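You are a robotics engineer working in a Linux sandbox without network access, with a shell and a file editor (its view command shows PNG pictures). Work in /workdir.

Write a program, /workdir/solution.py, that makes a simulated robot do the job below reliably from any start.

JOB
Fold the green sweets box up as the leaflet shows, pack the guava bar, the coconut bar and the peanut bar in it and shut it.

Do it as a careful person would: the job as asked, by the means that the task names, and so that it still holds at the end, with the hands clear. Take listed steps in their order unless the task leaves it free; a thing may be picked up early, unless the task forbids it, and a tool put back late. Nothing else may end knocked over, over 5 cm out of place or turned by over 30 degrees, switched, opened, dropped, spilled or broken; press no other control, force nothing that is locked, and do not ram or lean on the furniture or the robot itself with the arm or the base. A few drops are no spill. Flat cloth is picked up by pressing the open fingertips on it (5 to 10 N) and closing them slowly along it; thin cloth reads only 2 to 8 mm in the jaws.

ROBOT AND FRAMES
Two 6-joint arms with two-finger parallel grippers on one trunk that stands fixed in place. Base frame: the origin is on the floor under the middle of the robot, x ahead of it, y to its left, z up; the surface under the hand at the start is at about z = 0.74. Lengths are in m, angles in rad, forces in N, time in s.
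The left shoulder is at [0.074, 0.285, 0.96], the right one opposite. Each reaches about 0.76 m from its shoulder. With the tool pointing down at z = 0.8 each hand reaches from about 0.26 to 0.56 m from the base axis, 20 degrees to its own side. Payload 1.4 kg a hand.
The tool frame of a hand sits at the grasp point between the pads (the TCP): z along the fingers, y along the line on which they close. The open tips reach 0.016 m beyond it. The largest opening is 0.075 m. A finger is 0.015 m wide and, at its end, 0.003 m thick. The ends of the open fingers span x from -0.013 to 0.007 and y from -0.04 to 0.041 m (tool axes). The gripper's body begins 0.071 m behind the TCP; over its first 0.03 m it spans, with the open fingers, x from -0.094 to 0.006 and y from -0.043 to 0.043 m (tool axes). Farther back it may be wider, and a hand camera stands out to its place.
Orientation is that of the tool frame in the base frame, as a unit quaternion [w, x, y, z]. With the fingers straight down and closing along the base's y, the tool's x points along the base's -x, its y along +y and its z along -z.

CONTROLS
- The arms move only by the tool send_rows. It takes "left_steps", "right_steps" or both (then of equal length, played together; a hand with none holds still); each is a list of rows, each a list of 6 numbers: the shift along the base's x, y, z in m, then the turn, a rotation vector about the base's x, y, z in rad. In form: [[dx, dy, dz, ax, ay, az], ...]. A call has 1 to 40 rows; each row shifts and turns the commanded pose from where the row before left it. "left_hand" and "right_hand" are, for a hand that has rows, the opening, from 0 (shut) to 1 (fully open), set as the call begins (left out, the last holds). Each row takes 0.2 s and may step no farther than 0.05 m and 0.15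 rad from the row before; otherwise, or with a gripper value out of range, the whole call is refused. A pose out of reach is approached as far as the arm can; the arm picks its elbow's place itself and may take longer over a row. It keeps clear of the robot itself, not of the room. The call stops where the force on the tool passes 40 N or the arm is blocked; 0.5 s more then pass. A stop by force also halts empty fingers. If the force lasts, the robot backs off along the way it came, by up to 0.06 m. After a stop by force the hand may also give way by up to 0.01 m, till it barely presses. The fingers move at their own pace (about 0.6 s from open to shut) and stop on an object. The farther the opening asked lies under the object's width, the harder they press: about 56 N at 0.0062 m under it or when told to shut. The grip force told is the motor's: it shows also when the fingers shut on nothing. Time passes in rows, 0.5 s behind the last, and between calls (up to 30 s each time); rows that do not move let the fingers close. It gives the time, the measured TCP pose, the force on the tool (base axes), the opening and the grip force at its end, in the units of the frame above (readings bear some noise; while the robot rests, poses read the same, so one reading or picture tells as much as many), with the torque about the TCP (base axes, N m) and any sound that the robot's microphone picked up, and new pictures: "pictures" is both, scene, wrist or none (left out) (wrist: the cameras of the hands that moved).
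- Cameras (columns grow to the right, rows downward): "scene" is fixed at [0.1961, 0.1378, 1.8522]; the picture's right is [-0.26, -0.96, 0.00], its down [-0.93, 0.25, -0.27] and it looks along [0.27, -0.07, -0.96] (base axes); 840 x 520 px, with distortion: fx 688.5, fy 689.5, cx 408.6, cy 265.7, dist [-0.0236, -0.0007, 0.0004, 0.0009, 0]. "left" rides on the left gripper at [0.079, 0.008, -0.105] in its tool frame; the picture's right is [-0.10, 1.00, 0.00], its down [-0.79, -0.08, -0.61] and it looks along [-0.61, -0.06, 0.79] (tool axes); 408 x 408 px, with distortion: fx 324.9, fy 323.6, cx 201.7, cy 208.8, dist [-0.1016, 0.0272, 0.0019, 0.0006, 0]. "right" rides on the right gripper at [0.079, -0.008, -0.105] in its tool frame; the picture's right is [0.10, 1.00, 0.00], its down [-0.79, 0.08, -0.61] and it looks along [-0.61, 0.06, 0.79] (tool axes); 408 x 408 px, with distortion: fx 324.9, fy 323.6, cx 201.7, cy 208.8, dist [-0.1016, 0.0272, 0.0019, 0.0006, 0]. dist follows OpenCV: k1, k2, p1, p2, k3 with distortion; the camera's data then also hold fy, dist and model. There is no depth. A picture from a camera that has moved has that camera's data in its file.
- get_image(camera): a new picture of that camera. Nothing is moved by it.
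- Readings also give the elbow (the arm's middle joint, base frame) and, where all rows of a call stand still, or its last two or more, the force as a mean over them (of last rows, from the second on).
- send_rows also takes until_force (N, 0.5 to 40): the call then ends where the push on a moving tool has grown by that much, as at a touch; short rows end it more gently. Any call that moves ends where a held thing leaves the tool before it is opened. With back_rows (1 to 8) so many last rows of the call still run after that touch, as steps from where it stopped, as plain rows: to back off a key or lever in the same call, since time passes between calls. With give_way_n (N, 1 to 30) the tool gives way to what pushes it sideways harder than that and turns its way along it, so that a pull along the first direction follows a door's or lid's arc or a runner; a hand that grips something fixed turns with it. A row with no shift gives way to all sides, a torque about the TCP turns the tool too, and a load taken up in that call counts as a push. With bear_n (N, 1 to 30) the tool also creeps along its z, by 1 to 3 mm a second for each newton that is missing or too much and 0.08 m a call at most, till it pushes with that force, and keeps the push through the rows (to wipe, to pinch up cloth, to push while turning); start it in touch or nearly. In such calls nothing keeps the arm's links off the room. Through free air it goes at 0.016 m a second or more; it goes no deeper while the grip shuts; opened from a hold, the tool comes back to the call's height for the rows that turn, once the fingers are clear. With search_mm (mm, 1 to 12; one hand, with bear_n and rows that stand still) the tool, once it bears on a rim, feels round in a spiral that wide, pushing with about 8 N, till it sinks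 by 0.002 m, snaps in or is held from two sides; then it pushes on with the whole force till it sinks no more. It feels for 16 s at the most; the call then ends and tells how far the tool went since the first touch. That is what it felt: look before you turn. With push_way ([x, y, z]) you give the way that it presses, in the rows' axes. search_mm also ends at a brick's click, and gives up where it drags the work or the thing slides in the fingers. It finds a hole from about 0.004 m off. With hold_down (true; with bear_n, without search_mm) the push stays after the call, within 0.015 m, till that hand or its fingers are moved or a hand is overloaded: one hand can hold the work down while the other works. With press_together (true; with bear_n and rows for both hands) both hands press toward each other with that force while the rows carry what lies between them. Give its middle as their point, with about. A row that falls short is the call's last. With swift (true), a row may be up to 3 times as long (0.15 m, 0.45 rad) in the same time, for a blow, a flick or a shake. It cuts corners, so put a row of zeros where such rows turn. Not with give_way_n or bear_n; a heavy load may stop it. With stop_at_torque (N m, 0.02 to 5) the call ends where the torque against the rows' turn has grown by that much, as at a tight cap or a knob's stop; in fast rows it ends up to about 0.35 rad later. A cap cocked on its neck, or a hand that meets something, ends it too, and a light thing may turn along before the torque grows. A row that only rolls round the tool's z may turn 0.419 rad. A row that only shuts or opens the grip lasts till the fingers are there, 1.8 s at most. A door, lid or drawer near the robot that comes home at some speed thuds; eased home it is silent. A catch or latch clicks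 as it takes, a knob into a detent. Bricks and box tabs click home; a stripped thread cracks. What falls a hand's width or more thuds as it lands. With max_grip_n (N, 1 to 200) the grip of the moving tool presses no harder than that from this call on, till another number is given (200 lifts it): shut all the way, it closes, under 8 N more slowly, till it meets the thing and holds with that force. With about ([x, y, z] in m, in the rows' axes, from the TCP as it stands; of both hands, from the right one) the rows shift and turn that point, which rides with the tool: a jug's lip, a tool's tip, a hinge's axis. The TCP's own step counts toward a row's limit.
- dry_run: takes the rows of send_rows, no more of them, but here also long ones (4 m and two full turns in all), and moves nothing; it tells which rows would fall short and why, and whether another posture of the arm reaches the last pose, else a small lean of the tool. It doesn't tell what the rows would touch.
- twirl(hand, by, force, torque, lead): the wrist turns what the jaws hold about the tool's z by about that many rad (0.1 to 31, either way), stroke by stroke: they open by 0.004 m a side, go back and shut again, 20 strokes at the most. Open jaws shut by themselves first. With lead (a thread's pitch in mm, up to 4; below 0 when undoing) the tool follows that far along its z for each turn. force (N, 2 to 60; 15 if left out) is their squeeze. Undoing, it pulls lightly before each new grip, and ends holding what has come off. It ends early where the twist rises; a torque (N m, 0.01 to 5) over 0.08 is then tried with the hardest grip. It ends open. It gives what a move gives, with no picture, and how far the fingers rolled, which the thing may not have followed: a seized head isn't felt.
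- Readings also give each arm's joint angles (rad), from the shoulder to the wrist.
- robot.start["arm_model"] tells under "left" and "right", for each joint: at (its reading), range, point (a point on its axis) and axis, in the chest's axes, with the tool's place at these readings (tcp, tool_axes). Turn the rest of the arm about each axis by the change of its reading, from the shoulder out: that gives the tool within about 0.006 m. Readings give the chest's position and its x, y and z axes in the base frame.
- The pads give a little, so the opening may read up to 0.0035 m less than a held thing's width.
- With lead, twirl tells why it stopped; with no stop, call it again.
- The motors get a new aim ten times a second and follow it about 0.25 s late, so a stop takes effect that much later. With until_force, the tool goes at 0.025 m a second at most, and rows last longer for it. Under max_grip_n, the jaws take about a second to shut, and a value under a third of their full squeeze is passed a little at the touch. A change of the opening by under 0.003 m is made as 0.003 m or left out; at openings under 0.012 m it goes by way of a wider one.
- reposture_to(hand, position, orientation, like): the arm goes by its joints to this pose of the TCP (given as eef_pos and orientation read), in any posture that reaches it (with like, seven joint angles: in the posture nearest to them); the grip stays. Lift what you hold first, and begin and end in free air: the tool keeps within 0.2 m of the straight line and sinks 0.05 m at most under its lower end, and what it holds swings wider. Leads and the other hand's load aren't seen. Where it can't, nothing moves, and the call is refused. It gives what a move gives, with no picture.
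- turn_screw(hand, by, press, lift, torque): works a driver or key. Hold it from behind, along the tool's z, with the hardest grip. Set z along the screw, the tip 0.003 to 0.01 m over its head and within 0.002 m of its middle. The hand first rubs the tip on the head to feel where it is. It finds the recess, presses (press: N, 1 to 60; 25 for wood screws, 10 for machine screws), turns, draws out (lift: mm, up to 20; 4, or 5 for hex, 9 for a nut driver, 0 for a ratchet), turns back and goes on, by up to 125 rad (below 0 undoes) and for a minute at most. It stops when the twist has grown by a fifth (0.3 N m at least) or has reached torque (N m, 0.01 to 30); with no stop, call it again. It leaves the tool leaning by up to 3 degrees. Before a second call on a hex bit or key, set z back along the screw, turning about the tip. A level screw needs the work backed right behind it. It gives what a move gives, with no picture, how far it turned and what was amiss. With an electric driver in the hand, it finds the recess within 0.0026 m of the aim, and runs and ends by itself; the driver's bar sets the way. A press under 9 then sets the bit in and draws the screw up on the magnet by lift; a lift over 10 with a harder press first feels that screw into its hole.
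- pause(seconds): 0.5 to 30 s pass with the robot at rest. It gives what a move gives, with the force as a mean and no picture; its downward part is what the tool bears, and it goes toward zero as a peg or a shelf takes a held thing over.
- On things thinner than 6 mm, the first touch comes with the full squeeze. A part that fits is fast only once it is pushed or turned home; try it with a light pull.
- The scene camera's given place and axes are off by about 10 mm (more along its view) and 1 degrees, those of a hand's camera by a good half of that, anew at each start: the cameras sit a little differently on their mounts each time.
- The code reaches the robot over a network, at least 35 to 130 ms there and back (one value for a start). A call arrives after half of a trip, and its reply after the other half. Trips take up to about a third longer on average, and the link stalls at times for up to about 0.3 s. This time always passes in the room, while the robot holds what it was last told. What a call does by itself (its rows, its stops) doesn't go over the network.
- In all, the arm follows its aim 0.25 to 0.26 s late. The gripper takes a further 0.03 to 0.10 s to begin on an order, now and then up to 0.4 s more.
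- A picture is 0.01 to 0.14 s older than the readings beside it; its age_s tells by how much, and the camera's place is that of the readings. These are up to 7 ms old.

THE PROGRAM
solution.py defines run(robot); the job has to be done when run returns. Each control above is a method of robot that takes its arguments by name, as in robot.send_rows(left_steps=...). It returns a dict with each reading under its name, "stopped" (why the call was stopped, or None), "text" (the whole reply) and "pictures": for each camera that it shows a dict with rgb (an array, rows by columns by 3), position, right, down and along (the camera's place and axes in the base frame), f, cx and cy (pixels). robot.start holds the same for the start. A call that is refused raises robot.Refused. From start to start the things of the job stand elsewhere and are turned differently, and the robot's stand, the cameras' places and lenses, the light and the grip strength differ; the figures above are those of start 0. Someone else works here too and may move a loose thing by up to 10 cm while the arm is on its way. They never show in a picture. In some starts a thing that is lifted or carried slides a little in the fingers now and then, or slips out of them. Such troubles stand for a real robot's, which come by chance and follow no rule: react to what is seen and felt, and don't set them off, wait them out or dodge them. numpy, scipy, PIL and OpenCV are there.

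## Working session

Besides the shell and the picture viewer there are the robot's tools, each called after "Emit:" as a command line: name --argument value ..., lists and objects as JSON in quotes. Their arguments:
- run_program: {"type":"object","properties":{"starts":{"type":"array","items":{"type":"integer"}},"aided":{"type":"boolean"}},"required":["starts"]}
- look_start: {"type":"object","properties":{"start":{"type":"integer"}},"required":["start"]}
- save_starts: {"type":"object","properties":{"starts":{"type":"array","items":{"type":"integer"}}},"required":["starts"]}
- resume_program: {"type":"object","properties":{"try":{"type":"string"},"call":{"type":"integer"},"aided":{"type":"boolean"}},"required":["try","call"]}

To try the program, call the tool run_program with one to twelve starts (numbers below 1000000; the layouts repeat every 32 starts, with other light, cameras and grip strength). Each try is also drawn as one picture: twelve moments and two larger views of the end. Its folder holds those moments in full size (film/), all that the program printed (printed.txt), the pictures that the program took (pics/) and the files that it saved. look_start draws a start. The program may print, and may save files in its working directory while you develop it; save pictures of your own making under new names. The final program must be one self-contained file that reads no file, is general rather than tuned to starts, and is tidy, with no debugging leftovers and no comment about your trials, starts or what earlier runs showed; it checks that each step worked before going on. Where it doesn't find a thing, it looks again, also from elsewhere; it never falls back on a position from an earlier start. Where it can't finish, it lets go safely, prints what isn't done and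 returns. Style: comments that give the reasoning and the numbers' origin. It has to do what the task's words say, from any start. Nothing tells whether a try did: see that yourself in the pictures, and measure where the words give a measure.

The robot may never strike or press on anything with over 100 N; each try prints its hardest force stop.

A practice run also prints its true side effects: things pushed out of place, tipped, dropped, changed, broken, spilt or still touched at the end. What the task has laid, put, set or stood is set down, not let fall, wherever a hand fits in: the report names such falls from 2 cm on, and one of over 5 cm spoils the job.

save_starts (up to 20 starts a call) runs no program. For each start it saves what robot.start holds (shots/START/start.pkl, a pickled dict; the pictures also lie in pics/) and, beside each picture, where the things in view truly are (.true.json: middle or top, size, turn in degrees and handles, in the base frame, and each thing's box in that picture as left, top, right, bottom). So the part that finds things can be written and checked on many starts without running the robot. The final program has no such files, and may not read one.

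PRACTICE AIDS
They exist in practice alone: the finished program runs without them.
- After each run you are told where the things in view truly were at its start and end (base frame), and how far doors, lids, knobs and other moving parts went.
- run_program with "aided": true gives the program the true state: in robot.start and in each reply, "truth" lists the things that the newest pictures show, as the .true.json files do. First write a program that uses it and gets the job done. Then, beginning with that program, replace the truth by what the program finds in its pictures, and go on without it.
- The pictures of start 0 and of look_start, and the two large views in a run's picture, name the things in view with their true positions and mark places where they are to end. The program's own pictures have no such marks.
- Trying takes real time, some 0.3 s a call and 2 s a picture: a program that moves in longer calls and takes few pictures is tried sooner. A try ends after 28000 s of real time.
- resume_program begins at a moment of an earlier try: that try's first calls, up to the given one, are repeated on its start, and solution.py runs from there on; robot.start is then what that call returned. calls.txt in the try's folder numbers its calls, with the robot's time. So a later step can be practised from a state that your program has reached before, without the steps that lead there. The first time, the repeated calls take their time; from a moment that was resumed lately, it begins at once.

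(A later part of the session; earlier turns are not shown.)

```bash
cd /workdir; cat src/50_job.py src/60_handle.py
```

```text
# ---------------------------------------------------------------- keeping track of things

class Job(Rig):
    """What the robot knows of the things on the table, and the looking that keeps it up to date."""

    def __init__(self, robot):
        super().__init__(robot)
        self.box, self.table = Box(0, 0, 0), None
        self.crosswise = self.lengthwise = None     # the spots at which the box is worked on
        self.bars, self.packed = {}, []
        self.locked = set()         # creases that the finished side walls hold fast
        self.working = {}           # the creases that the present step bends, and their expected angles
        self.tips, self.sightings = {}, []

    # ---- where the hands may go

    def heights(self, without=None):
        """A map of how high things stand, a little widened."""
        heights = np.where(self.table.room > 8, 0, UNKNOWN)
        for thing in (self.box, *(bar for name, bar in self.bars.items() if name != without)):
            points = thing.points()
            np.maximum.at(heights, cell_of(points), np.where(points[:, 2] > 2 * CARD, points[:, 2] + 3, 0))
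        return ndimage.maximum_filter(heights, 3)

    def allows(self, arm, goal, heights, opening=75, give=3):
        """Whether the hand reaches this pose and is clear of everything there."""
        camera = goal[0] + goal[1] @ arm.bracket[0]
        if camera[0] < np.interp(camera[2], (100, 125, 250), (205, 170, 100)):
            return False            # the robot keeps a low camera that far ahead of its body
        return too_low(goal, heights, opening) <= 0 and arm.solve(goal[:2], give=give) is not None

    def travel(self, arm, goal, **options):
        """Go to a pose by way of a height that clears the bars and the box."""
        place, axes = arm.pose(arm.goal)
        heights = ndimage.maximum_filter(self.heights(), 7)
        heights[heights == UNKNOWN] = 0
        way = np.linspace(place, goal[0], 12) * (1, 1, 0)
        needed = max(too_low(pose(point, turned), heights) for point in way for turned in (axes, goal[1]))
        height = np.clip(needed + 25, 60, 265)
        over = pose((*goal[0][:2], max(goal[0][2], height)), goal[1])
        return self.move(arm, self.risen(arm, height), over, goal, **options)

    def risen(self, arm, height):
        place, axes = arm.pose(arm.goal)
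        return pose((*place[:2], max(place[2], height)), axes)

    def rest(self, arm):
        """Take a hand out of the other's way."""
        goal = pose((300, 420 * arm.side, 230), DOWN)
        if length(arm.pose(arm.goal)[0] - goal[0]) > 20:
            self.travel(arm, goal)

    def withdraw(self):
        """Let go of the card and draw the hands back along their fingers."""
        for arm in sorted(self.arms, key=lambda arm: -arm.pose()[0][2]):
            arm.carries = None
            for steps in ((0,), (60,), (60,)):
                place, axes = arm.pose(arm.goal)
                if place[2] < 170 or arm.push.any():
                    way = unit(UP * 0.3 - axes[:, 2])
                    try:
                        self.move(arm, pose(place + way * steps[0], axes), step=12, max_grip_n=200, wait=1,
                                  opening=None if steps[0] else arm.width + 14)
                    except Trouble:
                        pass        # the next stretch starts from wherever the hand has got to

    # ---- looking

    def survey(self):
        """Views of the whole table, from higher up than the box's lid can stand."""
        views = []
        self.move_both(*([self.risen(arm, 200)] for arm in self.arms))
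        for x, y, lean in ((250, 130, 8), (250, 380, 8), (380, 380, -10), (380, 130, -10)):
            stations = [[pose((x, y * arm.side, 255), hand(0, lean))] for arm in self.arms]
            views += self.move_both(*stations, opening=75, look=True)
        return views

    def doubts(self):
        """By how many degrees each crease may have moved unasked: friction holds it only within a band."""
        return {name: 5 if abs(angle) > 6 else 2 for name, angle in self.box.angles.items() if name not in self.locked}

    def look(self, expected=()):
        """Take the hands to either side of the box, and see where it is and how the expected creases stand."""
        box = self.box.bent(dict(expected))
        tall = [y for _, y, z in box.faces() if z > 100]
        stations = []
        for arm in self.arms:
            out = max([170] + [(y - box.place[1]) * arm.side + 100 for y in tall])
            axes = hand(-0.5 * arm.side * heading(vec(90, out)), -15, 15 * arm.side)
            goal = pose((np.clip(box.place[0] - 90, 280, 340), box.place[1] + arm.side * out, 190), axes)
            stations.append([self.risen(arm, 100), goal])
        views = self.move_both(*stations, opening=75, look=True)
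        fit = self.see(views, box, dict(expected))
        if not fit.holds():
            fit = self.see(views, search_box(views, box, box.spot[2] + np.arange(-60, 61, 4)), dict(expected))
        if not fit.holds():
            views = self.survey()
            fit = self.see(views, search_box(views, box, range(0, 360, 4)), dict(expected))
        if not fit.holds(0.4):
            raise Trouble("the box is not to be seen")
        self.box = fit.box.bent({})

    def see(self, views, box, unsure):
        """The best fit of the box to the views, trying each unsure crease at other angles too."""
        doubts = self.doubts() | dict.fromkeys(unsure, 12)
        best = fit_box(views, box, doubts)
        for crease in unsure:
            start = best.box if best.holds(0.4) else box
            for angle in range(0, 125, 20):
                if abs(angle - best.box.angles[crease]) > 10:
                    trial = fit_box(views, start.bent({crease: angle}), doubts)
                    best = trial if trial.score > best.score + 6 else best
        return best

    def confirm(self, views, loose=4):
        """Before or during a step: the box must still be where it was, within about `loose` mm."""
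        fit = fit_box(views, self.box, self.doubts(), loose, reaches=(4 * loose, 2 * loose, 7, 5, 4, 3, 3))
        if fit.holds(0.5, 40):
            self.box = Box(*fit.box.spot, self.box.angles)
        elif fit.missing > 60 and not fit.holds(0.3, 0):
            raise Trouble("the box is not where it was")

    def lock(self, side):
        """With a side's tabs home, all that it encloses stands square."""
        self.locked |= {"front", "back"} | {(name, side) for name in ("outer", "top", "inner", "front ear", "back ear")}
        self.box, self.working = self.box.bent(dict.fromkeys(self.locked, 90)), {}

    # ---- trying things

    def tried(self, what, step):
        """Run a step, and get the hands clear if it goes wrong. Returns whether it ran to its end."""
        try:
            step(self)
            return True
        except Trouble as trouble:
            print(f"Trouble on the way to {what}: {trouble}.")
            self.withdraw()
            return False

    def attempt(self, what, step):
        """Run a step and see what has come of it. The step notes in `working` how its creases are to stand."""
        self.working = {}
        self.tried(what, step)
        self.look(self.working)
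        self.working = {}

    def ensure(self, what, done, step, tries=4):
        """Attempt a step till it is seen to be done."""
        for _ in range(tries):
            if not done():
                self.attempt(what, step)
        if not done():
            raise Trouble(f"it did not work to {what}")

    def retry(self, what, step):
        if not any(self.tried(what, step) for _ in range(3)):
            raise Trouble(f"it did not work to {what}")

    # ---- calibrating

    # Hand turns like those of the work to come: the body's heading inward, the lean forward and outward.
    LOOKS = ((0, 0, 10), (-55, -10, 15), (60, -10, 28), (0, -30, 0), (0, -10, 45), (90, 0, 45), (-90, 0, 48),
             (-25, -15, 30), (90, -25, 22), (-70, -22, 0), (30, 5, 0))

    def calibrate(self, views, looks):
        """Look at the flat blank with each hand turned in these ways, and fit the arms' errors to all seen so far."""
        views, heights = list(views), ndimage.maximum_filter(self.heights(), 9)
        for arm in self.arms:
            self.rest(self.other(arm))
            shift, camera = arm.mount()
            middle = self.box.place + self.box.axes @ vec(0, 45, 0) + vec(0, 40 * arm.side, 0)
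            for body, forward, outward in looks:
                axes = hand(-body * arm.side, forward, outward * arm.side)
                place = middle - axes @ (shift + 300 * camera @ unit(vec(0, -0.3, 1)))
                place[2] = max(place[2], 90)
                home = unit(vec(400, 200 * arm.side, place[2]) - place)
                goals = (pose(place + home * distance, axes) for distance in range(0, 201, 40))
                goal = next((goal for goal in goals if self.allows(arm, goal, heights, give=8)), None)
                if goal:
                    views += self.move(arm, goal, opening=75, wait=1, look=True)
        sightings = [sighting for view in views if (sighting := Sighting(view, self.box)).good]
        sets = self.sightings + [(self.box.spot, sightings)]
        spots, agree = calibrate(self.arms, sets, self.tips)
        if len(sightings) < len(views) / 2 or agree[-1] < 0.75:
            raise Trouble("the views of the blank do not agree")
        self.box, self.sightings = Box(*spots[-1]), sets

    def get_bearings(self):
        """Find the blank, the table's free room and the bars, and calibrate the arms roughly."""
        views = self.survey()
        for arm in self.arms:
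            own = [view for view in views if view.arm is arm]
            arm.table_colour, self.tips[arm] = table_colour(own), find_fingertips(own)
        self.box = search_box(views, Box(0, 0, 0), range(0, 360, 4))
        self.table = Table(views, self.box)
        self.calibrate(views, self.LOOKS[:3])
        self.table = Table(views, self.box)
        self.find_bars(views)

    def find_bars(self, views=None):
        """Find the bars that are not yet packed, in views of the whole table."""
        views = views or self.survey()
        for name in BARS:
            if name not in self.packed:
                self.bars[name] = search_bar(views, name, self.table.support > 15)
        return views


class Hand:
    """One arm at work on the box. Its poses are given in the box's frame, and mirrored for the left side."""

    def __init__(self, job, arm, side=RIGHT):
        self.job, self.arm, self.side = job, arm, side

    def placed(self, local, box=None):
        (place, axes, push), box = local, box or self.job.box
        mirror = box.axes * (self.side, 1, 1)
        return pose(box.place + mirror @ place, mirror @ axes * (1, self.side, 1),
                    mirror @ push[:3], mirror @ push[3:] * self.side)

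    def go(self, *poses, **options):
        return self.job.move(self.arm, *map(self.placed, poses), **options)

    def approach(self, *poses, **options):
        """Go to where a touch begins, and see from there that nobody has moved the box meanwhile."""
        self.job.confirm(self.go(*poses, look=True, **options))
        self.go(poses[-1])
        self.settle()

    def settle(self):
        self.job.settle(self.arm)

    def hold_down(self, x, y, axes, force=18):
        """Press the shut fingertips on a flat panel."""
        self.approach(pose((x, y, 90), axes), pose((x, y, 28), axes), opening=0)
        self.go(pose((x, y, 1), axes), pose((x, y, 1), axes, -force * UP), step=6)

    def lift_off(self, up=50):
        place, axes = self.arm.pose(self.arm.goal)
        self.job.move(self.arm, pose(place, axes), pose(place + UP * up, axes), step=10, ramp=6)

    def pinch(self, local, opening):
        """Come in along the fingers, with them on either side of an upright panel, and shut them on it."""
        place, axes, _ = local
        self.job.travel(self.arm, self.placed(pose(place - axes[:, 2] * 130, axes)), opening=opening)
        self.approach(pose(place - axes[:, 2] * 70, axes))
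        self.go(local, step=15)
        self.settle()
        self.go(local, opening=0, wait=3)
        if not 0.5 < self.arm.width < 3 * CARD:
            raise Trouble("the fingers missed the card")

    def pinch_front(self, x, lean=45):
        """Take the front wall by its upper third, and set it upright."""
        axes = hand(180, lean)
        y = on_panel("front", x, -56.6 - 42, self.job.box.angles, -CARD / 2)[0][1]
        self.pinch(pose((x, y, 42), axes), 45)
        self.go(pose((x, -57, 42), axes), step=6)

    def press(self, force):
        """Stay where the hand is, and push down with this force."""
        self.job.move(self.arm, pose(*self.arm.pose(self.arm.goal), -force * UP), ramp=6)

    def let_go(self, opening=30):
        place, axes = self.arm.pose(self.arm.goal)
        self.press(0)
        self.job.move(self.arm, opening=opening, wait=2)
        self.job.move(self.arm, pose(place - axes[:, 2] * 70, axes), step=15)
        self.job.move(self.arm, pose(place - axes[:, 2] * 130, axes))


def hands_at(job, side):
    """With the lid away from the robot: the hand on this side of the box, and the other."""
    own, other = (job.right, job.left)[::side]
    return Hand(job, own, side), Hand(job, other, -side)


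# ---------------------------------------------------------------- handling the bars

PACKING_LEAN = 32                   # toward the camera: that swings the gripper's body clear of the standing lid
OPEN = 68                           # leaves 13 mm on either side of a bar
LOW = 28                            # a bar is carried just over the others, so it falls little if it slips


def grip(spot, lean, height=0):
    """The pose that holds a bar across its width, when it lies at this spot and height."""
    # The fingers end 3.5 mm over the ground; their low corner is 7 mm from their middle.
    return pose((*spot[:2], height + 3.5 + 7 * np.sin(np.radians(abs(lean)))), rot_z(spot[2]) @ hand(0, -lean))


def way_to_grip(job, name, leans):
    """An arm, a lean and the bar's spot, turned end for end if need be, for a grip that is free; or None."""
    bar, heights = job.bars[name], job.heights(without=name)
    near = job.left if bar.place[1] > job.box.place[1] else job.right
    for arm in (near, job.other(near)) if len(leans) > 1 else (near,):
        plane = heading(bar.place - arm.points[0])
        spots = sorted((bar.spot, bar.spot + 180 * UP), key=lambda spot: abs(wrap(spot[2] - plane)))
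        for lean in leans:
            for spot in spots:
                if all(job.allows(arm, grip(spot, lean, height), heights, OPEN) for height in (0, 60)):
                    return arm, lean, spot
    return None


def see_bar(job, name, view):
    """Update a bar's place from a view from close by. Returns whether it shows clearly."""
    near = (length(CELLS - job.bars[name].place) < 160) & (job.table.support > 10)
    bar, clear, edges = fit_bar(view, search_bar([view], name, near))
    if clear > 0.4 and edges >= 2:
        job.bars[name] = bar
    return clear > 0.4 and edges >= 3


def draw_nearer(job, name):
    """Drag a bar that the fingers cannot get round toward the robot, with a fingertip on its top."""
    bar, heights = job.bars[name], job.heights(without=name)
    arm = job.left if bar.place[1] > 0 else job.right
    plane = heading(bar.place - arm.points[0])
    turns = (rot_z(plane) @ hand(body * arm.side, -lean) for lean in (25, 35, 45, 52) for body in (-70, 70))
    axes = next((axes for axes in turns if all(job.allows(arm, pose(bar.place + UP * height, axes), heights, 0)
                                               for height in (8, 60))), None)
    if axes is None:
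        raise Trouble(f"the {name} bar is out of reach")
    job.rest(job.other(arm))
    see_bar(job, name, job.travel(arm, pose(bar.place + UP * 60, axes), opening=0, look=True)[0])
    bar = job.bars[name]
    free = ndimage.distance_transform_edt(heights == 0)
    way = max((rot_z(plane + bend) @ vec(-80, 0, 0) for bend in (0, -30, 30, -60, 60)),
              key=lambda way: min(free[cell_of(bar.points() + way)].min(), 6))
    top = pose(bar.place + UP * BAR[2] / 2, axes)
    job.move(arm, shifted(top, z=10), step=15)
    job.settle(arm)
    job.move(arm, shifted(top, force=-3 * UP), shifted(top, force=unit(way) * 2 - 3 * UP),
             shifted(top, *way, force=unit(way) * 2 - 3 * UP), shifted(top, *way[:2], 40), step=8)
    bar.place = bar.place + way


def pick_up(job, name, leans):
    """Take a bar a little off the table. Returns the arm, its lean and the bar's spot."""
    for attempt in range(6):
        way = way_to_grip(job, name, leans)
        if way is None:
            draw_nearer(job, name)
            job.find_bars()
            continue
        arm, lean, aim = way
        job.rest(job.other(arm))
        view, = job.travel(arm, grip(aim, lean, 60), opening=OPEN, max_grip_n=200, look=True)
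        if not see_bar(job, name, view) and (attempt % 2 or length((job.bars[name].spot - aim)[:2]) < 1):
            job.rest(arm)
            job.find_bars()
            continue
        spot = job.bars[name].spot
        spot[2] = aim[2] + wrap(2 * (spot[2] - aim[2])) / 2
        if length((spot - aim)[:2]) < 20 and abs(spot[2] - aim[2]) < 12:
            break
    else:
        raise Trouble(f"the {name} bar cannot be gripped")
    job.move(arm, grip(spot, lean, 28), step=15)
    job.settle(arm)
    job.move(arm, grip(spot, lean), step=12)
    job.move(arm, opening=0, max_grip_n=5, wait=8)          # soft sweets dent from 7 N on
    arm.carries = name
    check_grip(arm)
    job.move(arm, grip(spot, lean, LOW), step=10)
    check_grip(arm)
    return arm, lean, spot


def check_grip(arm):
    if abs(arm.width - BAR[1]) > 5:
        raise Trouble(f"the {arm.carries} bar is not in the fingers")


def carry(job, arm, lean, start, goal):
    """Take the held bar to another spot, as low as the way allows, along a line or else a curve."""
    heights, shares = job.heights(without=arm.carries), np.linspace(0, 1, 13)[1:, None]
    outline = Bar("", np.zeros(3), np.eye(3)).points()
    plane = heading(goal - arm.points[0])
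    way = goal - (*start[:2], plane + wrap(start[2] - plane))       # the wrist cannot turn round behind
    for height in (LOW, 80, 130):
        for paces in ((1, 1, 1), (1, 1, 0.4), (1, 1, 2.5), (0.3, 1, 1), (0.3, 2.5, 2.5)):
            spots = goal - way * (1 - shares ** paces)
            poses = [grip(spot, lean, height) for spot in spots]
            if (heights[cell_of(laid(outline, spots))] % UNKNOWN).max() < height - 5 and \
                    all(job.allows(arm, step, heights % UNKNOWN, BAR[1], give=8) for step in poses):
                views = job.move(arm, grip(start, lean, height), *poses, step=20, look=True)
                check_grip(arm)
                return views[0]
    put_down(job, arm, grip(start, lean))
    raise Trouble("there is no way to carry the bar")


def put_down(job, arm, goal, opening=58):
    job.move(arm, shifted(goal, z=12), step=15)
    job.settle(arm)
    job.move(arm, shifted(goal, z=-1.5), step=5)
    check_grip(arm)
    arm.carries = None
    job.move(arm, opening=opening, wait=3)
    job.move(arm, shifted(goal, z=70), step=20, max_grip_n=200)


def park(job, name, needed):
    """Lay a bar down off the needed part of the table, pointing at the robot, where it is easy to take."""
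    arm, lean, start = pick_up(job, name, (0, -16, 16, PACKING_LEAN))
    others = [job.box.points()] + [bar.points() for other, bar in job.bars.items() if other != name]
    room = np.minimum(np.minimum(needed, job.table.support - 10), distance_to(np.vstack(others)) - 25)
    spots = np.mgrid[360:501:20, 260:501:15, 0:1].reshape(3, -1).T * vec(1, arm.side, 1)
    tightest = room[cell_of(laid(Bar("", np.zeros(3), np.eye(3)).points(), spots))].min(1)
    goal = spots[(np.minimum(tightest, 30) - length(spots) / 30).argmax()]
    carry(job, arm, lean, start, goal)
    put_down(job, arm, grip(goal, lean))
    job.bars[name] = Bar(name, vec(*goal[:2], BAR[2] / 2), rot_z(goal[2]))
    if not see_bar(job, name, job.move(arm, opening=OPEN, look=True)[0]):
        raise Trouble(f"the {name} bar is not where it was put")
```

```bash
cd /workdir; cat src/62_arrange.py src/70_fold.py
```

```text
# ---------------------------------------------------------------- arranging the table

# The front and back walls are raised with the blank lying crosswise, the lid to the right, so that each
# wall faces one arm. For the rest the lid points away from the robot, and each side faces one arm.
CROSSWISE = vec(390, 20, -183)
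LENGTHWISE = vec(420, -20, -90)


def choose_stations(job):
    """Shift both places of work toward the robot or its right, if things stand near them."""
    outline = outline_of(Box(0, 0, 0))
    swept = np.vstack([laid(outline, CROSSWISE),
                       *laid(outline[outline[:, 1] < 175], between(CROSSWISE, LENGTHWISE, 8))])
    shifts = np.mgrid[-40:1:10, -60:1:20].reshape(2, -1).T
    tight = np.maximum(0, 35 - job.table.room[cell_of(swept + shifts[:, None])].min(1))
    shift = vec(*shifts[(tight + length(shifts) / 10).argmin()], 0)
    job.crosswise, job.lengthwise = CROSSWISE + shift, LENGTHWISE + shift


def needed_room(job, spots=None):
    """A map of the distance from all that the blank and the low parts of the hands will pass over.

    spots: the way that the flat blank has still to go; None when the walls are up.
    """
    def lane(x, y, spot):
        return laid(np.mgrid[x[0]:x[1]:8, y[0]:y[1]:8].reshape(2, -1).T, spot)

    flat, points = Box(0, 0, 0).points(), [lane((-290, 291), (-70, 71), job.lengthwise),
                                           lane((-190, 191), (-130, 131), job.lengthwise)]
    if spots is not None:
        points += [*laid(flat, spots), lane((-100, 41), (-190, 401), job.crosswise), laid(flat, job.crosswise),
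                   *laid(flat[flat[:, 1] < 120], between(job.crosswise, job.lengthwise, 12))]
    return distance_to(np.vstack(points))


def make_room(job, needed):
    """Move aside the bars that lie in the way."""
    for name in sorted(job.bars, key=lambda name: -abs(job.bars[name].place[1])):
        for _ in range(3):
            if needed[cell_of(job.bars[name].points())].min() < 12:
                if not job.tried(f"move the {name} bar aside", lambda job: park(job, name, needed)):
                    job.find_bars()


def is_at(job, spot, distance=15, degrees=6):
    return length((job.box.spot - spot)[:2]) < distance and abs(wrap(job.box.spot[2] - spot[2])) < degrees


def slide_blank(job):
    """Slide the flat blank a stretch toward its crosswise place, with a fingertip of each hand on it."""
    spots = route(job.box, job.crosswise, job.table.room)
    make_room(job, needed_room(job, spots))
    # The hands get in each other's way beyond 70 degrees. The soft arms lag by about 5 mm and 4 degrees.
    spots = spots[:sum(np.ptp(spots[:count + 1, 2]) <= 70 for count in range(len(spots)))]
    spots = np.vstack([spots, spots[-1] + np.clip(spots[-1] - spots[-2], (-4, -4, -4), (4, 4, 4))])
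    inner = FACES[0][ndimage.distance_transform_edt(PLAN >= 0)[tuple((FACES[0][:, 1::-1] * 2 + 600).astype(int).T)] > 30]
    tracks, press, friction = laid(inner, spots), 7, 0.45
    stages = []
    for arm in job.arms:
        ideal = np.c_[np.clip(spots[:, 0] + 10, 370, 440), spots[:, 1] + 105 * arm.side]
        reach = length(tracks - arm.points[0, :2]).max(0)
        awkward = np.maximum(reach - 550, 0) + np.maximum(335 - tracks[..., 0].min(0), 0)
        best = (length(tracks - ideal[:, None]).max(0) + 3 * awkward).argmin()
        track = np.c_[tracks[:, best], np.full(len(spots), CARD - 1)]
        # The wrists lean apart, and toward their shoulders where the way is far.
        toward = unit(arm.points[0, :2] - track[:, :2].mean(0)) * np.clip((reach[best] - 430) / 5, 0, 28)
        axes = hand(-20 * arm.side, toward[0], (15 + 0.6 * abs(toward[1])) * arm.side)
        pulls = unit(np.gradient(track, axis=0)) * friction * press - press * UP
        first, last = pose(track[0], axes), pose(track[-1], axes)
        stages.append(([shifted(first, z=70), shifted(first, z=30)], [first, shifted(first, force=-press * UP)],
                       [pose(point, axes, pull) for point, pull in zip(track, pulls)]
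                       + [shifted(last, force=-press * UP), last, shifted(last, z=60)]))
    above, down, along = zip(*stages)
    job.confirm(job.move_both(*above, opening=0, look=True), loose=8)
    job.move_both(*down, step=6)
    job.move_both(*along, step=20, ramp=8)        # one row for each spot, so the hands keep in step
    job.box = Box(*spots[-2])


def carry_box(job):
    """Take the box by its front wall to its lengthwise place."""
    holder, spots = Hand(job, job.right), route(job.box, job.lengthwise, job.table.room)
    job.rest(job.left)
    holder.pinch_front(20, lean=20)
    held = pose((20, -57, 42), hand(180, 20))
    poses = [holder.placed(shifted(held, z=2), Box(*spot)) for spot in spots]
    job.move(job.right, *poses, shifted(poses[-1], z=-2), step=15)
    job.box = Box(*spots[-1], job.box.angles)
    holder.let_go()


# ---------------------------------------------------------------- folding
#
# A crease springs back to about 0.64 of its greatest bend less 10 degrees, and friction holds it within
# 19 degrees of that. So a panel stays upright once it has been bent to about 150 degrees.

def pry(job, arm, crease, x, edge, pitch):
    """Lift the free edge of a flat panel far enough for a fingertip to get under it later.

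    One open finger stands on the next panel and holds it down. The other one, on the table, closes on
    the card's cut edge, and takes it along as the hand rocks over on the first.
    """
    job.working = {crease: 17}
    worker, out = Hand(job, arm), vec(0, np.sign(edge), 0)
    heel, upright = vec(x, edge, CARD) - out * 70, hand(180, pitch)

    def rocked(angle, up=-1, force=28, share=0.75):
        """`share` of the force rests on the standing finger."""
        tilt = turn(cross(out, UP) * np.radians(angle))
        half = tilt @ out * 37.5
        return pose(heel + half + UP * up, tilt @ upright, -force * UP, cross(half * (2 * share - 1), force * UP))

    flat, top = -2.3, 38            # at first the outer finger is lower by the card's thickness
    worker.approach(rocked(flat, 80, 0), rocked(flat, 30, 0), opening=75)
    worker.go(rocked(flat, 6, 0), step=8)
    worker.settle()
    worker.go(rocked(flat, force=0), rocked(flat), step=6)
    worker.go(opening=60, max_grip_n=14, wait=7)
    if arm.width < 64:
        raise Trouble("the finger missed the card's edge")
    worker.go(rocked(flat, share=1), *(rocked(angle, share=1.1) for angle in np.linspace(5, top, 4)), step=5)
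    worker.go(rocked(top, force=14, share=1), opening=75, max_grip_n=200, wait=1)
    worker.go(rocked(top, 0, 0), rocked(0.7 * top, 15, 0), rocked(0, 60, 0), step=15, ramp=7)


def raise_walls(job):
    """Bend the front wall far inward and keep it there, which holds the blank while the back wall follows."""
    now, job.working = job.box.angles, {"front": 88, "back": 82, "lid": 0, "tuck": 18}
    left, right = Hand(job, job.left), Hand(job, job.right)

    def at(x, y, z, lean):
        return pose((x, y, z), hand(180, 0, lean))

    def against(panel, x, y, angles, lean, force=0, off=2):
        place, inward = on_panel(panel, x, y, angles, off)
        return pose((*place[:2], max(place[2], 3)), hand(180, 0, lean), inward * force)

    def on_front(angle, out=42, lean=-45, force=3):
        return against("front", 30, -56.6 - out, {"front": angle}, lean, force)

    def on_back(angle, out, lean, force, lid=0):
        return against("lid" if lid else "back", 0, 56.6 + out, {"back": angle, "lid": lid}, lean, force)

    right.hold_down(0, 35, hand(180, 0, 35), 20)
    left.approach(at(30, -135, 90, -45), at(30, -135, 50, -45), opening=0)
    left.go(at(30, -132, 8, -45), step=15)
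    left.go(at(30, -130, 1.5, -45), at(30, -100, 1.5, -45), step=6)
    left.go(*(on_front(angle, 45) for angle in (20, 35, 50, 70, 90)), *map(on_front, (110, 130, 150, 165)),
            on_front(175, 35, -52, 10), step=10)
    if job.left.pose()[0][2] < 11:
        raise Trouble("the front wall did not come along")
    job.box = job.box.bent({"front": 148})
    right.lift_off(40)

    # The fingertip gets under the tuck flap, carries it up with lid and back wall, and slides down to that wall.
    beyond = against("tuck", 0, 298, now, 52, off=16)
    right.approach(at(0, 200, beyond[0][2] + 65, 40), shifted(beyond, z=32))
    right.go(beyond, step=15)
    right.go(against("tuck", 0, 290, now, 52, off=18), against("tuck", 0, 272, now, 52, off=12), step=4)
    rising = ((3, 3, 9), (10, 8, 6), (20, 12, 3), (30, 14, 2), (45, 15, 2), (60, 15, 2), (75, 15, 2))
    right.go(*(against("tuck", 0, 272, {"back": back, "lid": lid, "tuck": 22}, 52, 1, off)
               for back, lid, off in rising if back > now["back"]), step=15)
    right.go(on_back(80, 160, 52, 1.4, lid=13), on_back(85, 100, 52, 2.2, lid=10), on_back(90, 50, 50, 4.4), step=15)
    right.go(on_back(105, 50, 45, 4.4), on_back(120, 50, 40, 4.4), on_back(133, 50, 30, 6), step=10)
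    left.go(on_front(175, 35, -47, 10), step=8)             # leaning less, it leaves the lid more room
    right.go(on_back(140, 52, 25, 10), on_back(150, 52, 20, 15), step=8, wait=25)
    right.go(on_back(140, 52, 25, 5), on_back(125, 52, 35, 1), on_back(100, 52, 45, 0), on_back(70, 52, 58, 0), step=12)
    right.go(at(0, 180, 90, 50), at(0, 260, 150, 20))
    left.go(on_front(145, force=4), *(on_front(angle, force=0) for angle in (120, 95, 70)), at(30, -110, 80, -40), step=12)


# For an ear's angle: how to turn the hand (body, leans) so that it keeps clear of the walls, the lid and its wing.
EAR_HANDS = {"front ear": np.array([(0, 30, 10, -10), (45, 30, 15, -5), (90, 32, 15, 0), (120, 35, 12, 0),
                                    (165, 35, 10, 0)]),
             "back ear": np.array([(-35, 70, 38, 0), (0, 65, 38, 0), (30, 50, 36, -5), (60, 35, 33, -12),
                                   (90, 22, 25, -20), (120, 18, 10, -22), (165, 18, 0, -25)])}


def ears_to_fold(job, side):
    return [ear for ear in EAR_HANDS if job.box.angles[ear, side] < 68]


def fold_ears(job, side):
    """Swing the ears of one side inward with a fingertip, while the other hand holds the other side down."""
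    worker, holder = hands_at(job, side)
    job.working = {(ear, side): 90 for ear in EAR_HANDS} | {wall: job.box.angles[wall] - 8 for wall in ("front", "back")}

    def on_ear(ear, angle, off=5, force=0, out=38):
        y = (56.6 + 24) * (1 if ear == "back ear" else -1)
        place, inward = on_panel((ear, RIGHT), 79.8 + out, y, job.box.angles | {(ear, RIGHT): angle}, off)
        angles, *turns = EAR_HANDS[ear].T
        return pose(place, hand(*(np.interp(angle, angles, column) for column in turns)), inward * force)

    holder.hold_down(125, -8, hand(150, 30, -12))
    for ear in ears_to_fold(job, side):
        outside = on_ear(ear, -25, 12, out=75)
        worker.approach(shifted(outside, x=20, z=85), outside, step=25, opening=0)
        worker.go(on_ear(ear, -25, 12), step=25)
        worker.go(*(on_ear(ear, angle, force=1.5) for angle in (-15, 0, 20, 45, 70, 90, 110, 130, 145, 158)),
                  step=10, wait=15)
        clear = on_ear(ear, 45, 10, out=70)
        worker.go(on_ear(ear, 140, force=1), on_ear(ear, 115), on_ear(ear, 90, 8), on_ear(ear, 60, 10), clear, step=15)
        worker.go(shifted(clear, x=50, z=65))
    holder.lift_off(60)


def straighten_front(job):
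    """Push the front wall upright again, so that its ears lie level."""
    job.working = {"front": 89}
    worker, axes = Hand(job, job.left, LEFT), hand(150, 0, -28)
    worker.approach(pose((100, -100, 110), axes), pose((45, -95, 50), axes), opening=0)
    worker.go(pose((45, -52, 42), axes), step=8)
    worker.go(pose((45, -90, 50), axes), pose((100, -100, 110), axes))


def pinch_back_ear(holder):
    """Take the back ear, swung 18 degrees outward to pass the front ear, and set the back wall upright by it."""
    def on_ear(back):
        place = on_panel(("back ear", RIGHT), 79.8 + 38, 56.6 + 29, {"back": back, ("back ear", RIGHT): 72}, -CARD / 2)[0]
        return pose(place, rot_x(back - 90) @ rot_z(18) @ hand(90, 0, -43))

    holder.pinch(on_ear(holder.job.box.angles["back"]), 45)
    holder.go(on_ear(90), step=5)
    holder.job.box = holder.job.box.bent({"back": 90, ("back ear", holder.side): 72})


def roll_side(job, side):
    """Raise a side, roll it over the ears and down inside, and press its tabs into the floor's slots."""
    worker, holder = hands_at(job, side)
    job.working = {("outer", side): 90, ("top", side): 90, ("inner", side): 90, "back": 90, "front": 90}

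    def on_inner(outer, top, inner, leans, opening=0, out=None, force=1.2):
        """The inner finger on the inner wall, `out` from its crease, or with its flank under the wall's edge."""
        slant = np.radians(max(0, 106 - leans[0] - outer - top - inner))
        angles = {("outer", RIGHT): outer, ("top", RIGHT): top, ("inner", RIGHT): inner}
        place, inward = on_panel(("inner", RIGHT), 152.9 + (out or 61.7 - 25 * np.cos(slant)), -8, angles,
                                 2 + 25 * np.sin(slant))
        axes = hand(90, *leans)
        return pose(place + axes[:, 1] * np.sign(axes[0, 1]) * opening / 2, axes,
                    inward * force * (1 if inward[0] < 0 else UP))

    # The holder lifts the box a moment, to let a fingertip get under the flat side.
    if job.locked:
        holder.pinch_front(28)
        lift, tilt = 22, 0
    else:
        pinch_back_ear(holder)
        lift, tilt = 40, 15         # held by a corner, the box droops
    place, axes = holder.arm.pose(holder.arm.goal)
    low = hand(90, 48, -10)
    worker.go(pose((255, -8, 110), low), pose((255, -8, 60), low), pose((238, -8, 8), low), opening=0)
    job.move(holder.arm, pose(place + UP * lift, turn(-job.box.axes[:, 0] * np.radians(tilt)) @ axes), step=10)
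    worker.go(pose((200, -8, 4), low), step=7)
    job.confirm(job.move(holder.arm, pose(place, axes), pose(place, axes, -12 * UP), step=8, wait=1, look=True))

    worker.go(on_inner(12, 4, 4, (48, -10)), on_inner(25, 8, 8, (48, -12)), step=8)
    worker.go(on_inner(40, 10, 8, (48, -15)), on_inner(56, 10, 8, (42, -20)), step=14)
    # The fingers open: the outer one backs the outer wall while the inner one bends the rest over and down.
    worker.go(on_inner(60, 10, 8, (42, -20), 58), opening=58, step=12)
    worker.go(on_inner(78, 10, 8, (35, -25), 58), on_inner(90, 12, 8, (28, -30), 58, force=2),
              on_inner(90, 38, 10, (18, -33), 58, force=3.5), step=12)
    worker.go(on_inner(90, 62, 14, (8, -30), 58, 38, 3.5), on_inner(90, 66, 36, (4, -28), 58, 41, 3), step=9)
    worker.go(on_inner(90, 70, 55, (2, -28), 50, 45, 3), opening=50, step=8)
    worker.go(on_inner(90, 78, 64, (0, -28), 42, 50, 2), opening=42, step=8)
    astride, job.heard = hand(90, 0, -28), ""
    worker.go(pose((72, -3, 10), astride), opening=36, step=6)
    worker.go(pose((79, -3, 10), astride), opening=0, wait=4)
    if not 2 * CARD < worker.arm.width < 5 * CARD:
        raise Trouble("the side wall did not fold double")
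    worker.go(pose((80, -3, 10), astride), opening=35, wait=2)
    worker.go(pose((80, -42, 90), astride), step=15)

    pressing = hand(90, 48, -27)
    for y, force in ((-15, 13), (20, 15), (-30, 15)):
        top = pose((69, y, 66), pressing)
        worker.go(shifted(top, z=16), opening=0, step=15)
        worker.go(top, shifted(top, force=-force * UP), step=6, wait=1)
        if job.heard.count("click") >= 2:
            break
        worker.go(top, ramp=8)
    else:
        raise Trouble("the side wall's tabs did not click")
    holder.let_go(24)
    worker.go(top, shifted(top, 21, -15, 45), step=15)
    job.lock(side)


def fold_wing(job, side):
    """Swing a wing of the standing lid inward, and squeeze it against the lid to set its crease."""
    worker, holder = hands_at(job, side)
    job.working = {("wing", side): 88, "lid": 0}

    def on_wing(angle, out, lid, body, force=0, off=3):
        """The front finger on the wing; the other stays behind the lid, and backs it."""
        place, inward = on_panel(("wing", RIGHT), 72.1 + out, 171.4, {"back": 90, "lid": lid, ("wing", RIGHT): angle}, off)
        return pose(place + rot_z(body) @ vec(0, 29, 0), rot_z(body) @ hand(0, 50), inward * force)

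    def astride(opening, inward=40):
        return pose(on_panel("lid", 72.1 - inward, 171.4, {"back": 90, "lid": -2}, 2)[0] - (0, opening / 2, 0), hand(0, 50))

    holder.pinch_front(10)
    holder.press(12)
    outside = on_wing(0, 70, -4, 15, off=18)
    worker.approach(pose((175, 0, 130), outside[1]), pose((165, outside[0][1] - 10, 110), outside[1]), opening=58, step=25)
    worker.go(on_wing(0, 44, -4, 15, off=14), step=25)
    worker.settle()
    worker.go(on_wing(0, 44, -2, 15), on_wing(20, 44, 10, 15, 1.5), on_wing(45, 40, 11, 10, 2), on_wing(70, 37, 6, 3, 2.5),
              on_wing(90, 35, 0, 0, 2.5), on_wing(110, 35, -3, 0, 2.5), on_wing(125, 36, -4, 0, 2.5), step=10)
    for opening, wait in ((30, 1), (13, 4), (28, 1)):
        worker.go(astride(opening), opening=opening, step=10, wait=wait)
    worker.go(astride(28, 10), astride(28, -20), step=8)
    worker.go(pose((170, 50, 130), outside[1]), pose((175, 0, 130), outside[1]))
    holder.let_go()


def shut_lid(job):
    """Bend the tuck flap down, hold it bent between the fingers while the lid swings over, and press it home."""
    job.working = {"lid": 90, "tuck": 88}
    worker = Hand(job, job.right)

    def fingers(place, finger, opening, pitch, force=(0, 0, 0)):
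        """The front (-1) or the rear (1) fingertip at this place, with the fingers pitched backward."""
        return pose(place - rot_x(pitch) @ vec(0, finger * opening / 2, 0), rot_x(pitch) @ hand(180, 22), force)

    def on_tuck(lid, tuck, opening, pitch, out=34, force=0):
        place, inward = on_panel("tuck", 0, 229.1 + out, {"back": 90, "lid": lid, "tuck": tuck}, 1)
        return fingers(place, -1, opening, pitch, inward * force)

    def on_lid(lid, opening, pitch, force=2):
        place, inward = on_panel("lid", 0, 193, {"back": 90, "lid": lid}, 1)
        return fingers(place, 1, opening, pitch, inward * force)

    # The flap stands nearly upright, so it is the front finger's flank that starts it by its edge.
    behind = fingers(vec(0, 70, 217), -1, 60, 38)
    worker.approach(pose((170, 0, 250), behind[1]), shifted(behind, x=110, z=25), opening=60, step=25)
    worker.go(shifted(behind, z=25), behind, step=20)
    worker.go(fingers(vec(0, 24, 194), -1, 60, 38), fingers(vec(0, 10, 191), -1, 60, 25), step=8)
    worker.go(on_tuck(15, 82, 60, 8, 38, 3), on_tuck(22, 98, 60, 5, 36, 3), step=8)
    worker.go(on_tuck(30, 113, 44, 5, force=2), opening=44, step=8)
    worker.go(on_tuck(32, 113, 40, 5), opening=40, step=8)
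    worker.go(on_tuck(42, 113, 40, 11), on_tuck(52, 113, 40, 20), step=8)
    worker.go(on_tuck(60, 113, 40, 27), on_tuck(67, 113, 40, 33), step=6)
    # The flap's edge is now behind the front wall.
    worker.go(on_lid(69, 50, 20), opening=50, step=6)
    worker.go(on_lid(78, 60, 8), on_lid(90, 60, 0), on_lid(90, 60, 0, 8), opening=60, step=6)
    worker.go(*(on_lid(lid, 60, 0, 0) for lid in (90, 84, 70)), step=4)
    worker.go(pose((40, -60, 140), hand(180, 22)))
```

```bash
cd /workdir; cat src/75_pack.py src/90_run.py dev/wrap.py dev/hooks.py dev/tr.py dev/ld.py
```

```text
# ---------------------------------------------------------------- packing

def look_into_box(job, arm, name):
    """See from over the front wall whether this bar lies in the box, and note it."""
    worker = Hand(job, arm)
    view, = job.travel(arm, worker.placed(pose((0, -60, 110), hand(90, 0, -12))), opening=75, look=True)
    inside = (np.abs((CELLS - job.box.place) @ job.box.axes)[..., :2] < (75, 55)).all(2)
    area = (from_above([view], [verdict(view, name)], CARD + 1.5 * BAR[2])[inside] > 0.4).sum() * CELL ** 2
    if area > BAR[0] * BAR[1] / 5:
        job.packed.append(name)
        del job.bars[name]


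def pack(job, name):
    """Lay a bar in the box: the first two side by side, with room for a finger between them, the third on top."""
    if way_to_grip(job, name, (PACKING_LEAN,)) is None:
        park(job, name, needed_room(job))
    arm, lean, start = pick_up(job, name, (PACKING_LEAN,))
    x, height = ((-27, CARD), (27, CARD), (0, CARD + BAR[2]))[len(job.packed)]

    def spot(x, y):
        return job.box.spot + job.box.axes @ vec(x, y, 90)

    beside, over = spot(-150 * arm.side, -15), 80           # the walls are 64 mm high
    carry(job, arm, lean, start, beside)
    views = job.move(arm, grip(beside, lean, over), step=20, look=True)
    job.move(arm, grip(spot(x, -15), lean, over), grip(spot(x, -3), lean, over - 8), step=20)
    job.settle(arm)
    put_down(job, arm, grip(spot(x, 2), lean, height), opening=50)
    look_into_box(job, arm, name)


# ---------------------------------------------------------------- the job

def prepare(job):
    """Find everything, make room, lay the blank crosswise and calibrate the arms there."""
    job.retry("find the blank", Job.get_bearings)
    choose_stations(job)
    job.ensure("lay the blank crosswise", lambda: is_at(job, job.crosswise), slide_blank, tries=9)
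    job.retry("calibrate the arms", lambda job: job.calibrate(job.find_bars(), job.LOOKS))
    make_room(job, needed_room(job, job.box.spot[None]))


def stands(job, *creases, least=70):
    return all(least < job.box.angles[crease] < 115 for crease in creases)


def fold_walls(job):
    for _ in range(3):
        for arm, crease, x, edge, pitch in ((job.left, "front", 35, -119.4, 12), (job.right, "tuck", 0, 286.3, 0)):
            job.ensure(f"lift the {crease}'s edge", lambda: job.box.angles[crease] > 11,
                       lambda job: pry(job, arm, crease, x, edge, pitch))
        job.attempt("raise the walls", raise_walls)
        if stands(job, "front", "back", least=55):
            return
    raise Trouble("it did not work to raise the walls")


def ensure_lengthwise(job, what, done, step):
    """Like `ensure`, for steps that need the box within reach of both hands and the lid pointing away."""
    def in_place(job):
        job.ensure("set the box straight", lambda: is_at(job, job.lengthwise, 25, 9), carry_box)
        step(job)

    job.ensure(what, done, in_place)


def fold_sides(job):
    job.find_bars()
    make_room(job, needed_room(job))
    for side in SIDES:
        ensure_lengthwise(job, "fold the ears in", lambda: not ears_to_fold(job, side), lambda job: fold_ears(job, side))
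    if job.box.angles["front"] < 84:
        job.attempt("straighten the front wall", straighten_front)
    for side in SIDES:
        ensure_lengthwise(job, "fold a side wall", lambda: ("outer", side) in job.locked, lambda job: roll_side(job, side))


def pack_bars(job):
    for name in BARS:
        ensure_lengthwise(job, f"pack the {name} bar", lambda: name in job.packed, lambda job: pack(job, name))


def shut_box(job):
    for side in SIDES:
        ensure_lengthwise(job, "fold a wing in", lambda: stands(job, ("wing", side), least=78),
                          lambda job: fold_wing(job, side))
    ensure_lengthwise(job, "shut the lid", lambda: stands(job, "lid", "tuck", least=83), shut_lid)


def run(robot):
    job = Job(robot)
    steps = [("lay the blank ready", prepare), ("raise the front and back walls", fold_walls),
             ("fold the side walls", fold_sides), ("pack the bars", pack_bars), ("shut the box", shut_box)]
    for number, (_, step) in enumerate(steps):
        try:
            step(job)
        except Trouble as trouble:
            job.withdraw()
            print(f"Stopped: {trouble}. Not done: {'; '.join(what for what, _ in steps[number:])}.")
            return
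    print("The box is folded, packed and shut.")


# ================================================================ development wrapper
import pickle, time, zlib, traceback
np.set_printoptions(suppress=True,precision=1,linewidth=200)
def _pack(r):
    r=dict(r); r['pictures']={k:{**p,'rgb':cv2.imencode('.png',p['rgb'])[1]} for k,p in (r.get('pictures') or {}).items() if k!='scene'}; return r
def _unpack(r):
    r=dict(r); r['pictures']={k:{**p,'rgb':cv2.imdecode(p['rgb'],1)} for k,p in r['pictures'].items()}; return r
class EndOfLog(BaseException): pass
class Tap:
    """Logs every call; replays the first calls of an earlier log."""
    def __init__(s,robot,old=None):
        s.robot=robot; s.old=old or []; s.log=[s.old[0] if old else _pack(robot.start)]; s.start=_unpack(s.log[0])
        s.Refused=robot.Refused if robot else KeyboardInterrupt; s.A={}; s.T={}; s.note(s.start); s.warned=0
    @property
    def n(s): return len(s.log)-1
    @property
    def live(s): return len(s.log)>=len(s.old) or not s.robot
    def note(s,r):
        s.last=r
        for t in r.get('truth',[]):
            if 'now' in t and t['name'][17:] in LONG: s.A[LONG[t['name'][17:]]]=t['now']
            elif 'centre' in t: s.T[t['name']]=t
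    def send_rows(s,**k):
        if len(s.log)<len(s.old):
            r=s.old[len(s.log)]
            same=all(key in r['call'] and (np.shape(v)==np.shape(r['call'][key])) and (isinstance(v,str) or np.allclose(v,r['call'][key],atol=1e-3)) for key,v in k.items())
            if not same and s.warned<3: s.warned+=1; print('REPLAY DIFFERS at',len(s.log))
            if 'pictures' in k and not r['pictures']: raise EndOfLog()
        elif not s.robot: raise EndOfLog()
        else:
            r=_pack(s.robot.send_rows(**k)); r['call']=k
            if r['stopped'] or 'short by' in r['text']: print(len(s.log),'STOP',[l[:170] for l in r['text'].split('\n') if 'short by' in l or 'stopped in' in l])
            if r.get('heard'): print(len(s.log),'heard',r['heard'])
        s.log.append(r); r=_unpack(r); s.note(r); return r
LONG={'front wall':'front','back wall':'back','lid':'lid','tuck flap':'tuck'}
for s_,n_ in ((1,'right'),(-1,'left')):
    LONG|={f'{n_} outer wall':('outer',s_),f'{n_} wall top':('top',s_),f'{n_} inner wall':('inner',s_),f'{n_} front ear':('front ear',s_),f'{n_} back ear':('back ear',s_),f'{n_} lid wing':('wing',s_)}
def short(k): return k[0].upper() if isinstance(k,str) else ('R' if k[1]>0 else 'L')+''.join(w[0] for w in k[0].split()).upper()
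def fmt(A,lim=2.5): return ' '.join(f'{short(k)}{A[k]:.0f}' for k in CREASES if abs(A.get(k,0))>lim)
def true_spot(tap,name='green sweets box'):
    t=tap.T.get(name); return None if t is None else vec(t['centre'][0]*1000,t['centre'][1]*1000,t['yaw'])
_run=run
def run(robot):
    global TAP
    old=pickle.load(open(f'/workdir/runs/{RESUME[0]}/log.pkl','rb'))[:RESUME[1]+1] if RESUME else None
    TAP=Tap(robot,old)
    try: _run(TAP)
    except EndOfLog: print('end of log')
    except Exception: traceback.print_exc(limit=-4,file=__import__('sys').stdout)
    finally:
        if robot: pickle.dump(TAP.log,open('log.pkl','wb')); print('calls',TAP.n,'t',TAP.last['t'])
def _hook(cls,name,after):
    f=getattr(cls,name) if cls else globals()[name]
    def g(*a,**k):
        r=f(*a,**k)
        if TAP.live: after(r,*a,**k)
        return r
    setattr(cls,name,g) if cls else globals().__setitem__(name,g)
def _n(v): return ','.join('%.0f'%u for u in v)
def _state(job):
    t=true_spot(TAP); e=job.box.spot
    s=f'{TAP.n} t{TAP.last["t"]:.0f} box {_n(e)}'
    if t is not None: s+=f' d({_n(np.r_[(e-t)[:2],wrap(e[2]-t[2])])})'
    s+=' | '+fmt({k:v for k,v in job.box.angles.items() if k not in job.locked},4)
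    if TAP.A: s+=' | true '+fmt({k:v for k,v in TAP.A.items() if k not in job.locked or abs(v-90)>4},4)
    return s
_hook(Job,'attempt',lambda r,job,what,step:print(what[:22],_state(job)))
_hook(Job,'calibrate',lambda r,job,*a:print('cal',_state(job),len(job.sightings[-1][1])))
def _bars(job):
    return ' '.join(f'{n[0]}({_n(b.spot)})'+(f'd({_n((b.spot-t)[:2])})' if (t:=true_spot(TAP,n+" bar")) is not None else '') for n,b in job.bars.items())
_hook(Job,'find_bars',lambda r,job,*a:print(TAP.n,'bars',_bars(job)))
_hook(None,'choose_stations',lambda r,job:print('W',job.crosswise))
_hook(None,'park',lambda r,job,name,needed:print(TAP.n,'parked',name,_bars(job)))
# tr.py RUN A B : replay offline, print calls A..B in the box frame
import sys,subprocess,glob,os
run_,A,B=sys.argv[1],int(sys.argv[2]),int(sys.argv[3]); d=glob.glob(f'/workdir/runs/{run_}*')[0]
src=open(d+'/solution.py').read(); g={}
exec(src,g); g['RESUME']=(os.path.basename(d),B); np=g['np']
for n in ('attempt','calibrate','find_bars'): pass
Rig=g['Rig']; play=Rig.play; f=lambda v:','.join('%.0f'%u for u in v); out=print; g['print']=lambda *a,**k:None
def p2(s,goals,*a,**k):
    g['JOB']=s
    try: return play(s,goals,*a,**k)
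    finally:
        T=g['TAP']
        if T.n>=A and (T.n!=getattr(s,'_n',0)):
            s._n=T.n; b=s.box; t=[]
            for arm in goals:
                loc=lambda p:(p-b.place)@b.axes
                t+=[arm.name[0].upper(),f(loc(arm.pose()[0])),'g',f(loc(arm.pose(goals[arm][-1][0])[0])),'F',f(np.array(T.last[arm.name+'_ft_force'])@b.axes),'w%.0f'%arm.width]
            tr=T.T.get('green sweets box')
            out(T.n,*t,*([g['fmt']({k:v for k,v in T.A.items() if k not in s.locked}),'box',f(g['true_spot'](T)),'z%.0f t%s'%(tr['centre'][2]*1000-740,tr['tilt'])] if T.last.get('truth') else []))
Rig.play=p2
g['run'](None)
if len(sys.argv)>4: exec(open(sys.argv[4]).read(),g)
import pickle,time,sys,re,glob,json,os
exec(''.join(open(f).read() for f in sorted(glob.glob('/workdir/src/[1-8]*.py'))))
np.set_printoptions(suppress=True,precision=1,linewidth=200)
def start(s): return pickle.load(open(f'/workdir/shots/{s}/start.pkl','rb'))
LONG={'front wall':'front','back wall':'back','lid':'lid','tuck flap':'tuck'}
for s_,n_ in ((1,'right'),(-1,'left')):
    LONG|={f'{n_} outer wall':('outer',s_),f'{n_} wall top':('top',s_),f'{n_} inner wall':('inner',s_),f'{n_} front ear':('front ear',s_),f'{n_} back ear':('back ear',s_),f'{n_} lid wing':('wing',s_)}
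def short(k): return k[0].upper() if isinstance(k,str) else ('R' if k[1]>0 else 'L')+''.join(w[0] for w in k[0].split()).upper()
def true_angles(r): return {LONG[t['name'][17:]]:t['now'] for t in r.get('truth',[]) if 'now' in t}
def true_spot(r,name='green sweets box'):
    for t in r.get('truth',[]):
        if t['name']==name: return vec(t['centre'][0]*1000,t['centre'][1]*1000,t['yaw'])
def fmt(A,lim=1.5): return ' '.join(f'{short(k)}{v:.0f}' for k,v in A.items() if abs(v)>lim)
def overlay(view,box,camera=None,zoom=2,reach=3):
    camera=camera or view.camera
    im=cv2.resize(view.picture['rgb'][...,::-1],None,fx=zoom,fy=zoom,interpolation=cv2.INTER_CUBIC).copy()
    pts,out,panel,sc,miss=match_borders(view,view.tints,camera,box,reach)
    for p,m in zip(view.project(pts,camera),miss):
        cv2.circle(im,tuple(np.rint((p+.5)*zoom-.5).astype(int)),1,(255,255,0) if abs(m)<1.5 else (0,0,255),-1)
    return im
def sheet(ims,cols,out='/workdir/v/m.png'):
    ims=list(ims); ims+=[np.zeros_like(ims[0])]*(-len(ims)%cols)
    cv2.imwrite(out,np.vstack([np.hstack(ims[i:i+cols]) for i in range(0,len(ims),cols)]))
def load(run):
    """arms, and (call, View) of every picture of a logged run"""
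    log=pickle.load(open(glob.glob(f'/workdir/runs/{run}*/log.pkl')[0],'rb')); arms=[Arm(h,log[0]) for h in ('left','right')]; V=[]
    for i,r in enumerate(log[1:],1):
        for a in arms:
            a.read(r); p=r['pictures'].get(a.name)
            if p: V.append((i,View(a,{**p,'rgb':cv2.imdecode(p['rgb'],1)})))
    for a in arms: a.table_colour=table_colour([v for i,v in V if v.arm is a][:4])
    return log,arms,V
def truths(log):
    T={}
    for r in log:
        for t in r.get('truth',[]):
            if 'centre' in t and 'yaw' in t and 'now' not in t: T[t['name']]=vec(t['centre'][0]*1000,t['centre'][1]*1000,t['yaw'])
    return T
def bar_overlay(v,b,size=110,zoom=3):
    c=v.project(b.place); ims=[]
    for src in (v.picture['rgb'][...,::-1].copy(),cv2.cvtColor(((verdict(v,b.name).prod(2)+1)*127).astype(np.uint8),cv2.COLOR_GRAY2BGR)):
        im=cv2.warpAffine(src,np.array([[zoom,0,(size/2-c[0])*zoom],[0,zoom,(size/2-c[1])*zoom]]),(size*zoom,)*2,flags=cv2.INTER_CUBIC)
        for z,col in ((1,(255,0,0)),(-1,(0,200,0))):
            p=v.project((np.array([[1,1,z],[1,-1,z],[-1,-1,z],[-1,1,z]])*BAR/2)@b.axes.T+b.place)
            cv2.polylines(im,[np.rint((p-c+size/2)*zoom).astype(np.int32)],True,col,1)
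        ims.append(im)
    return np.hstack(ims)
```

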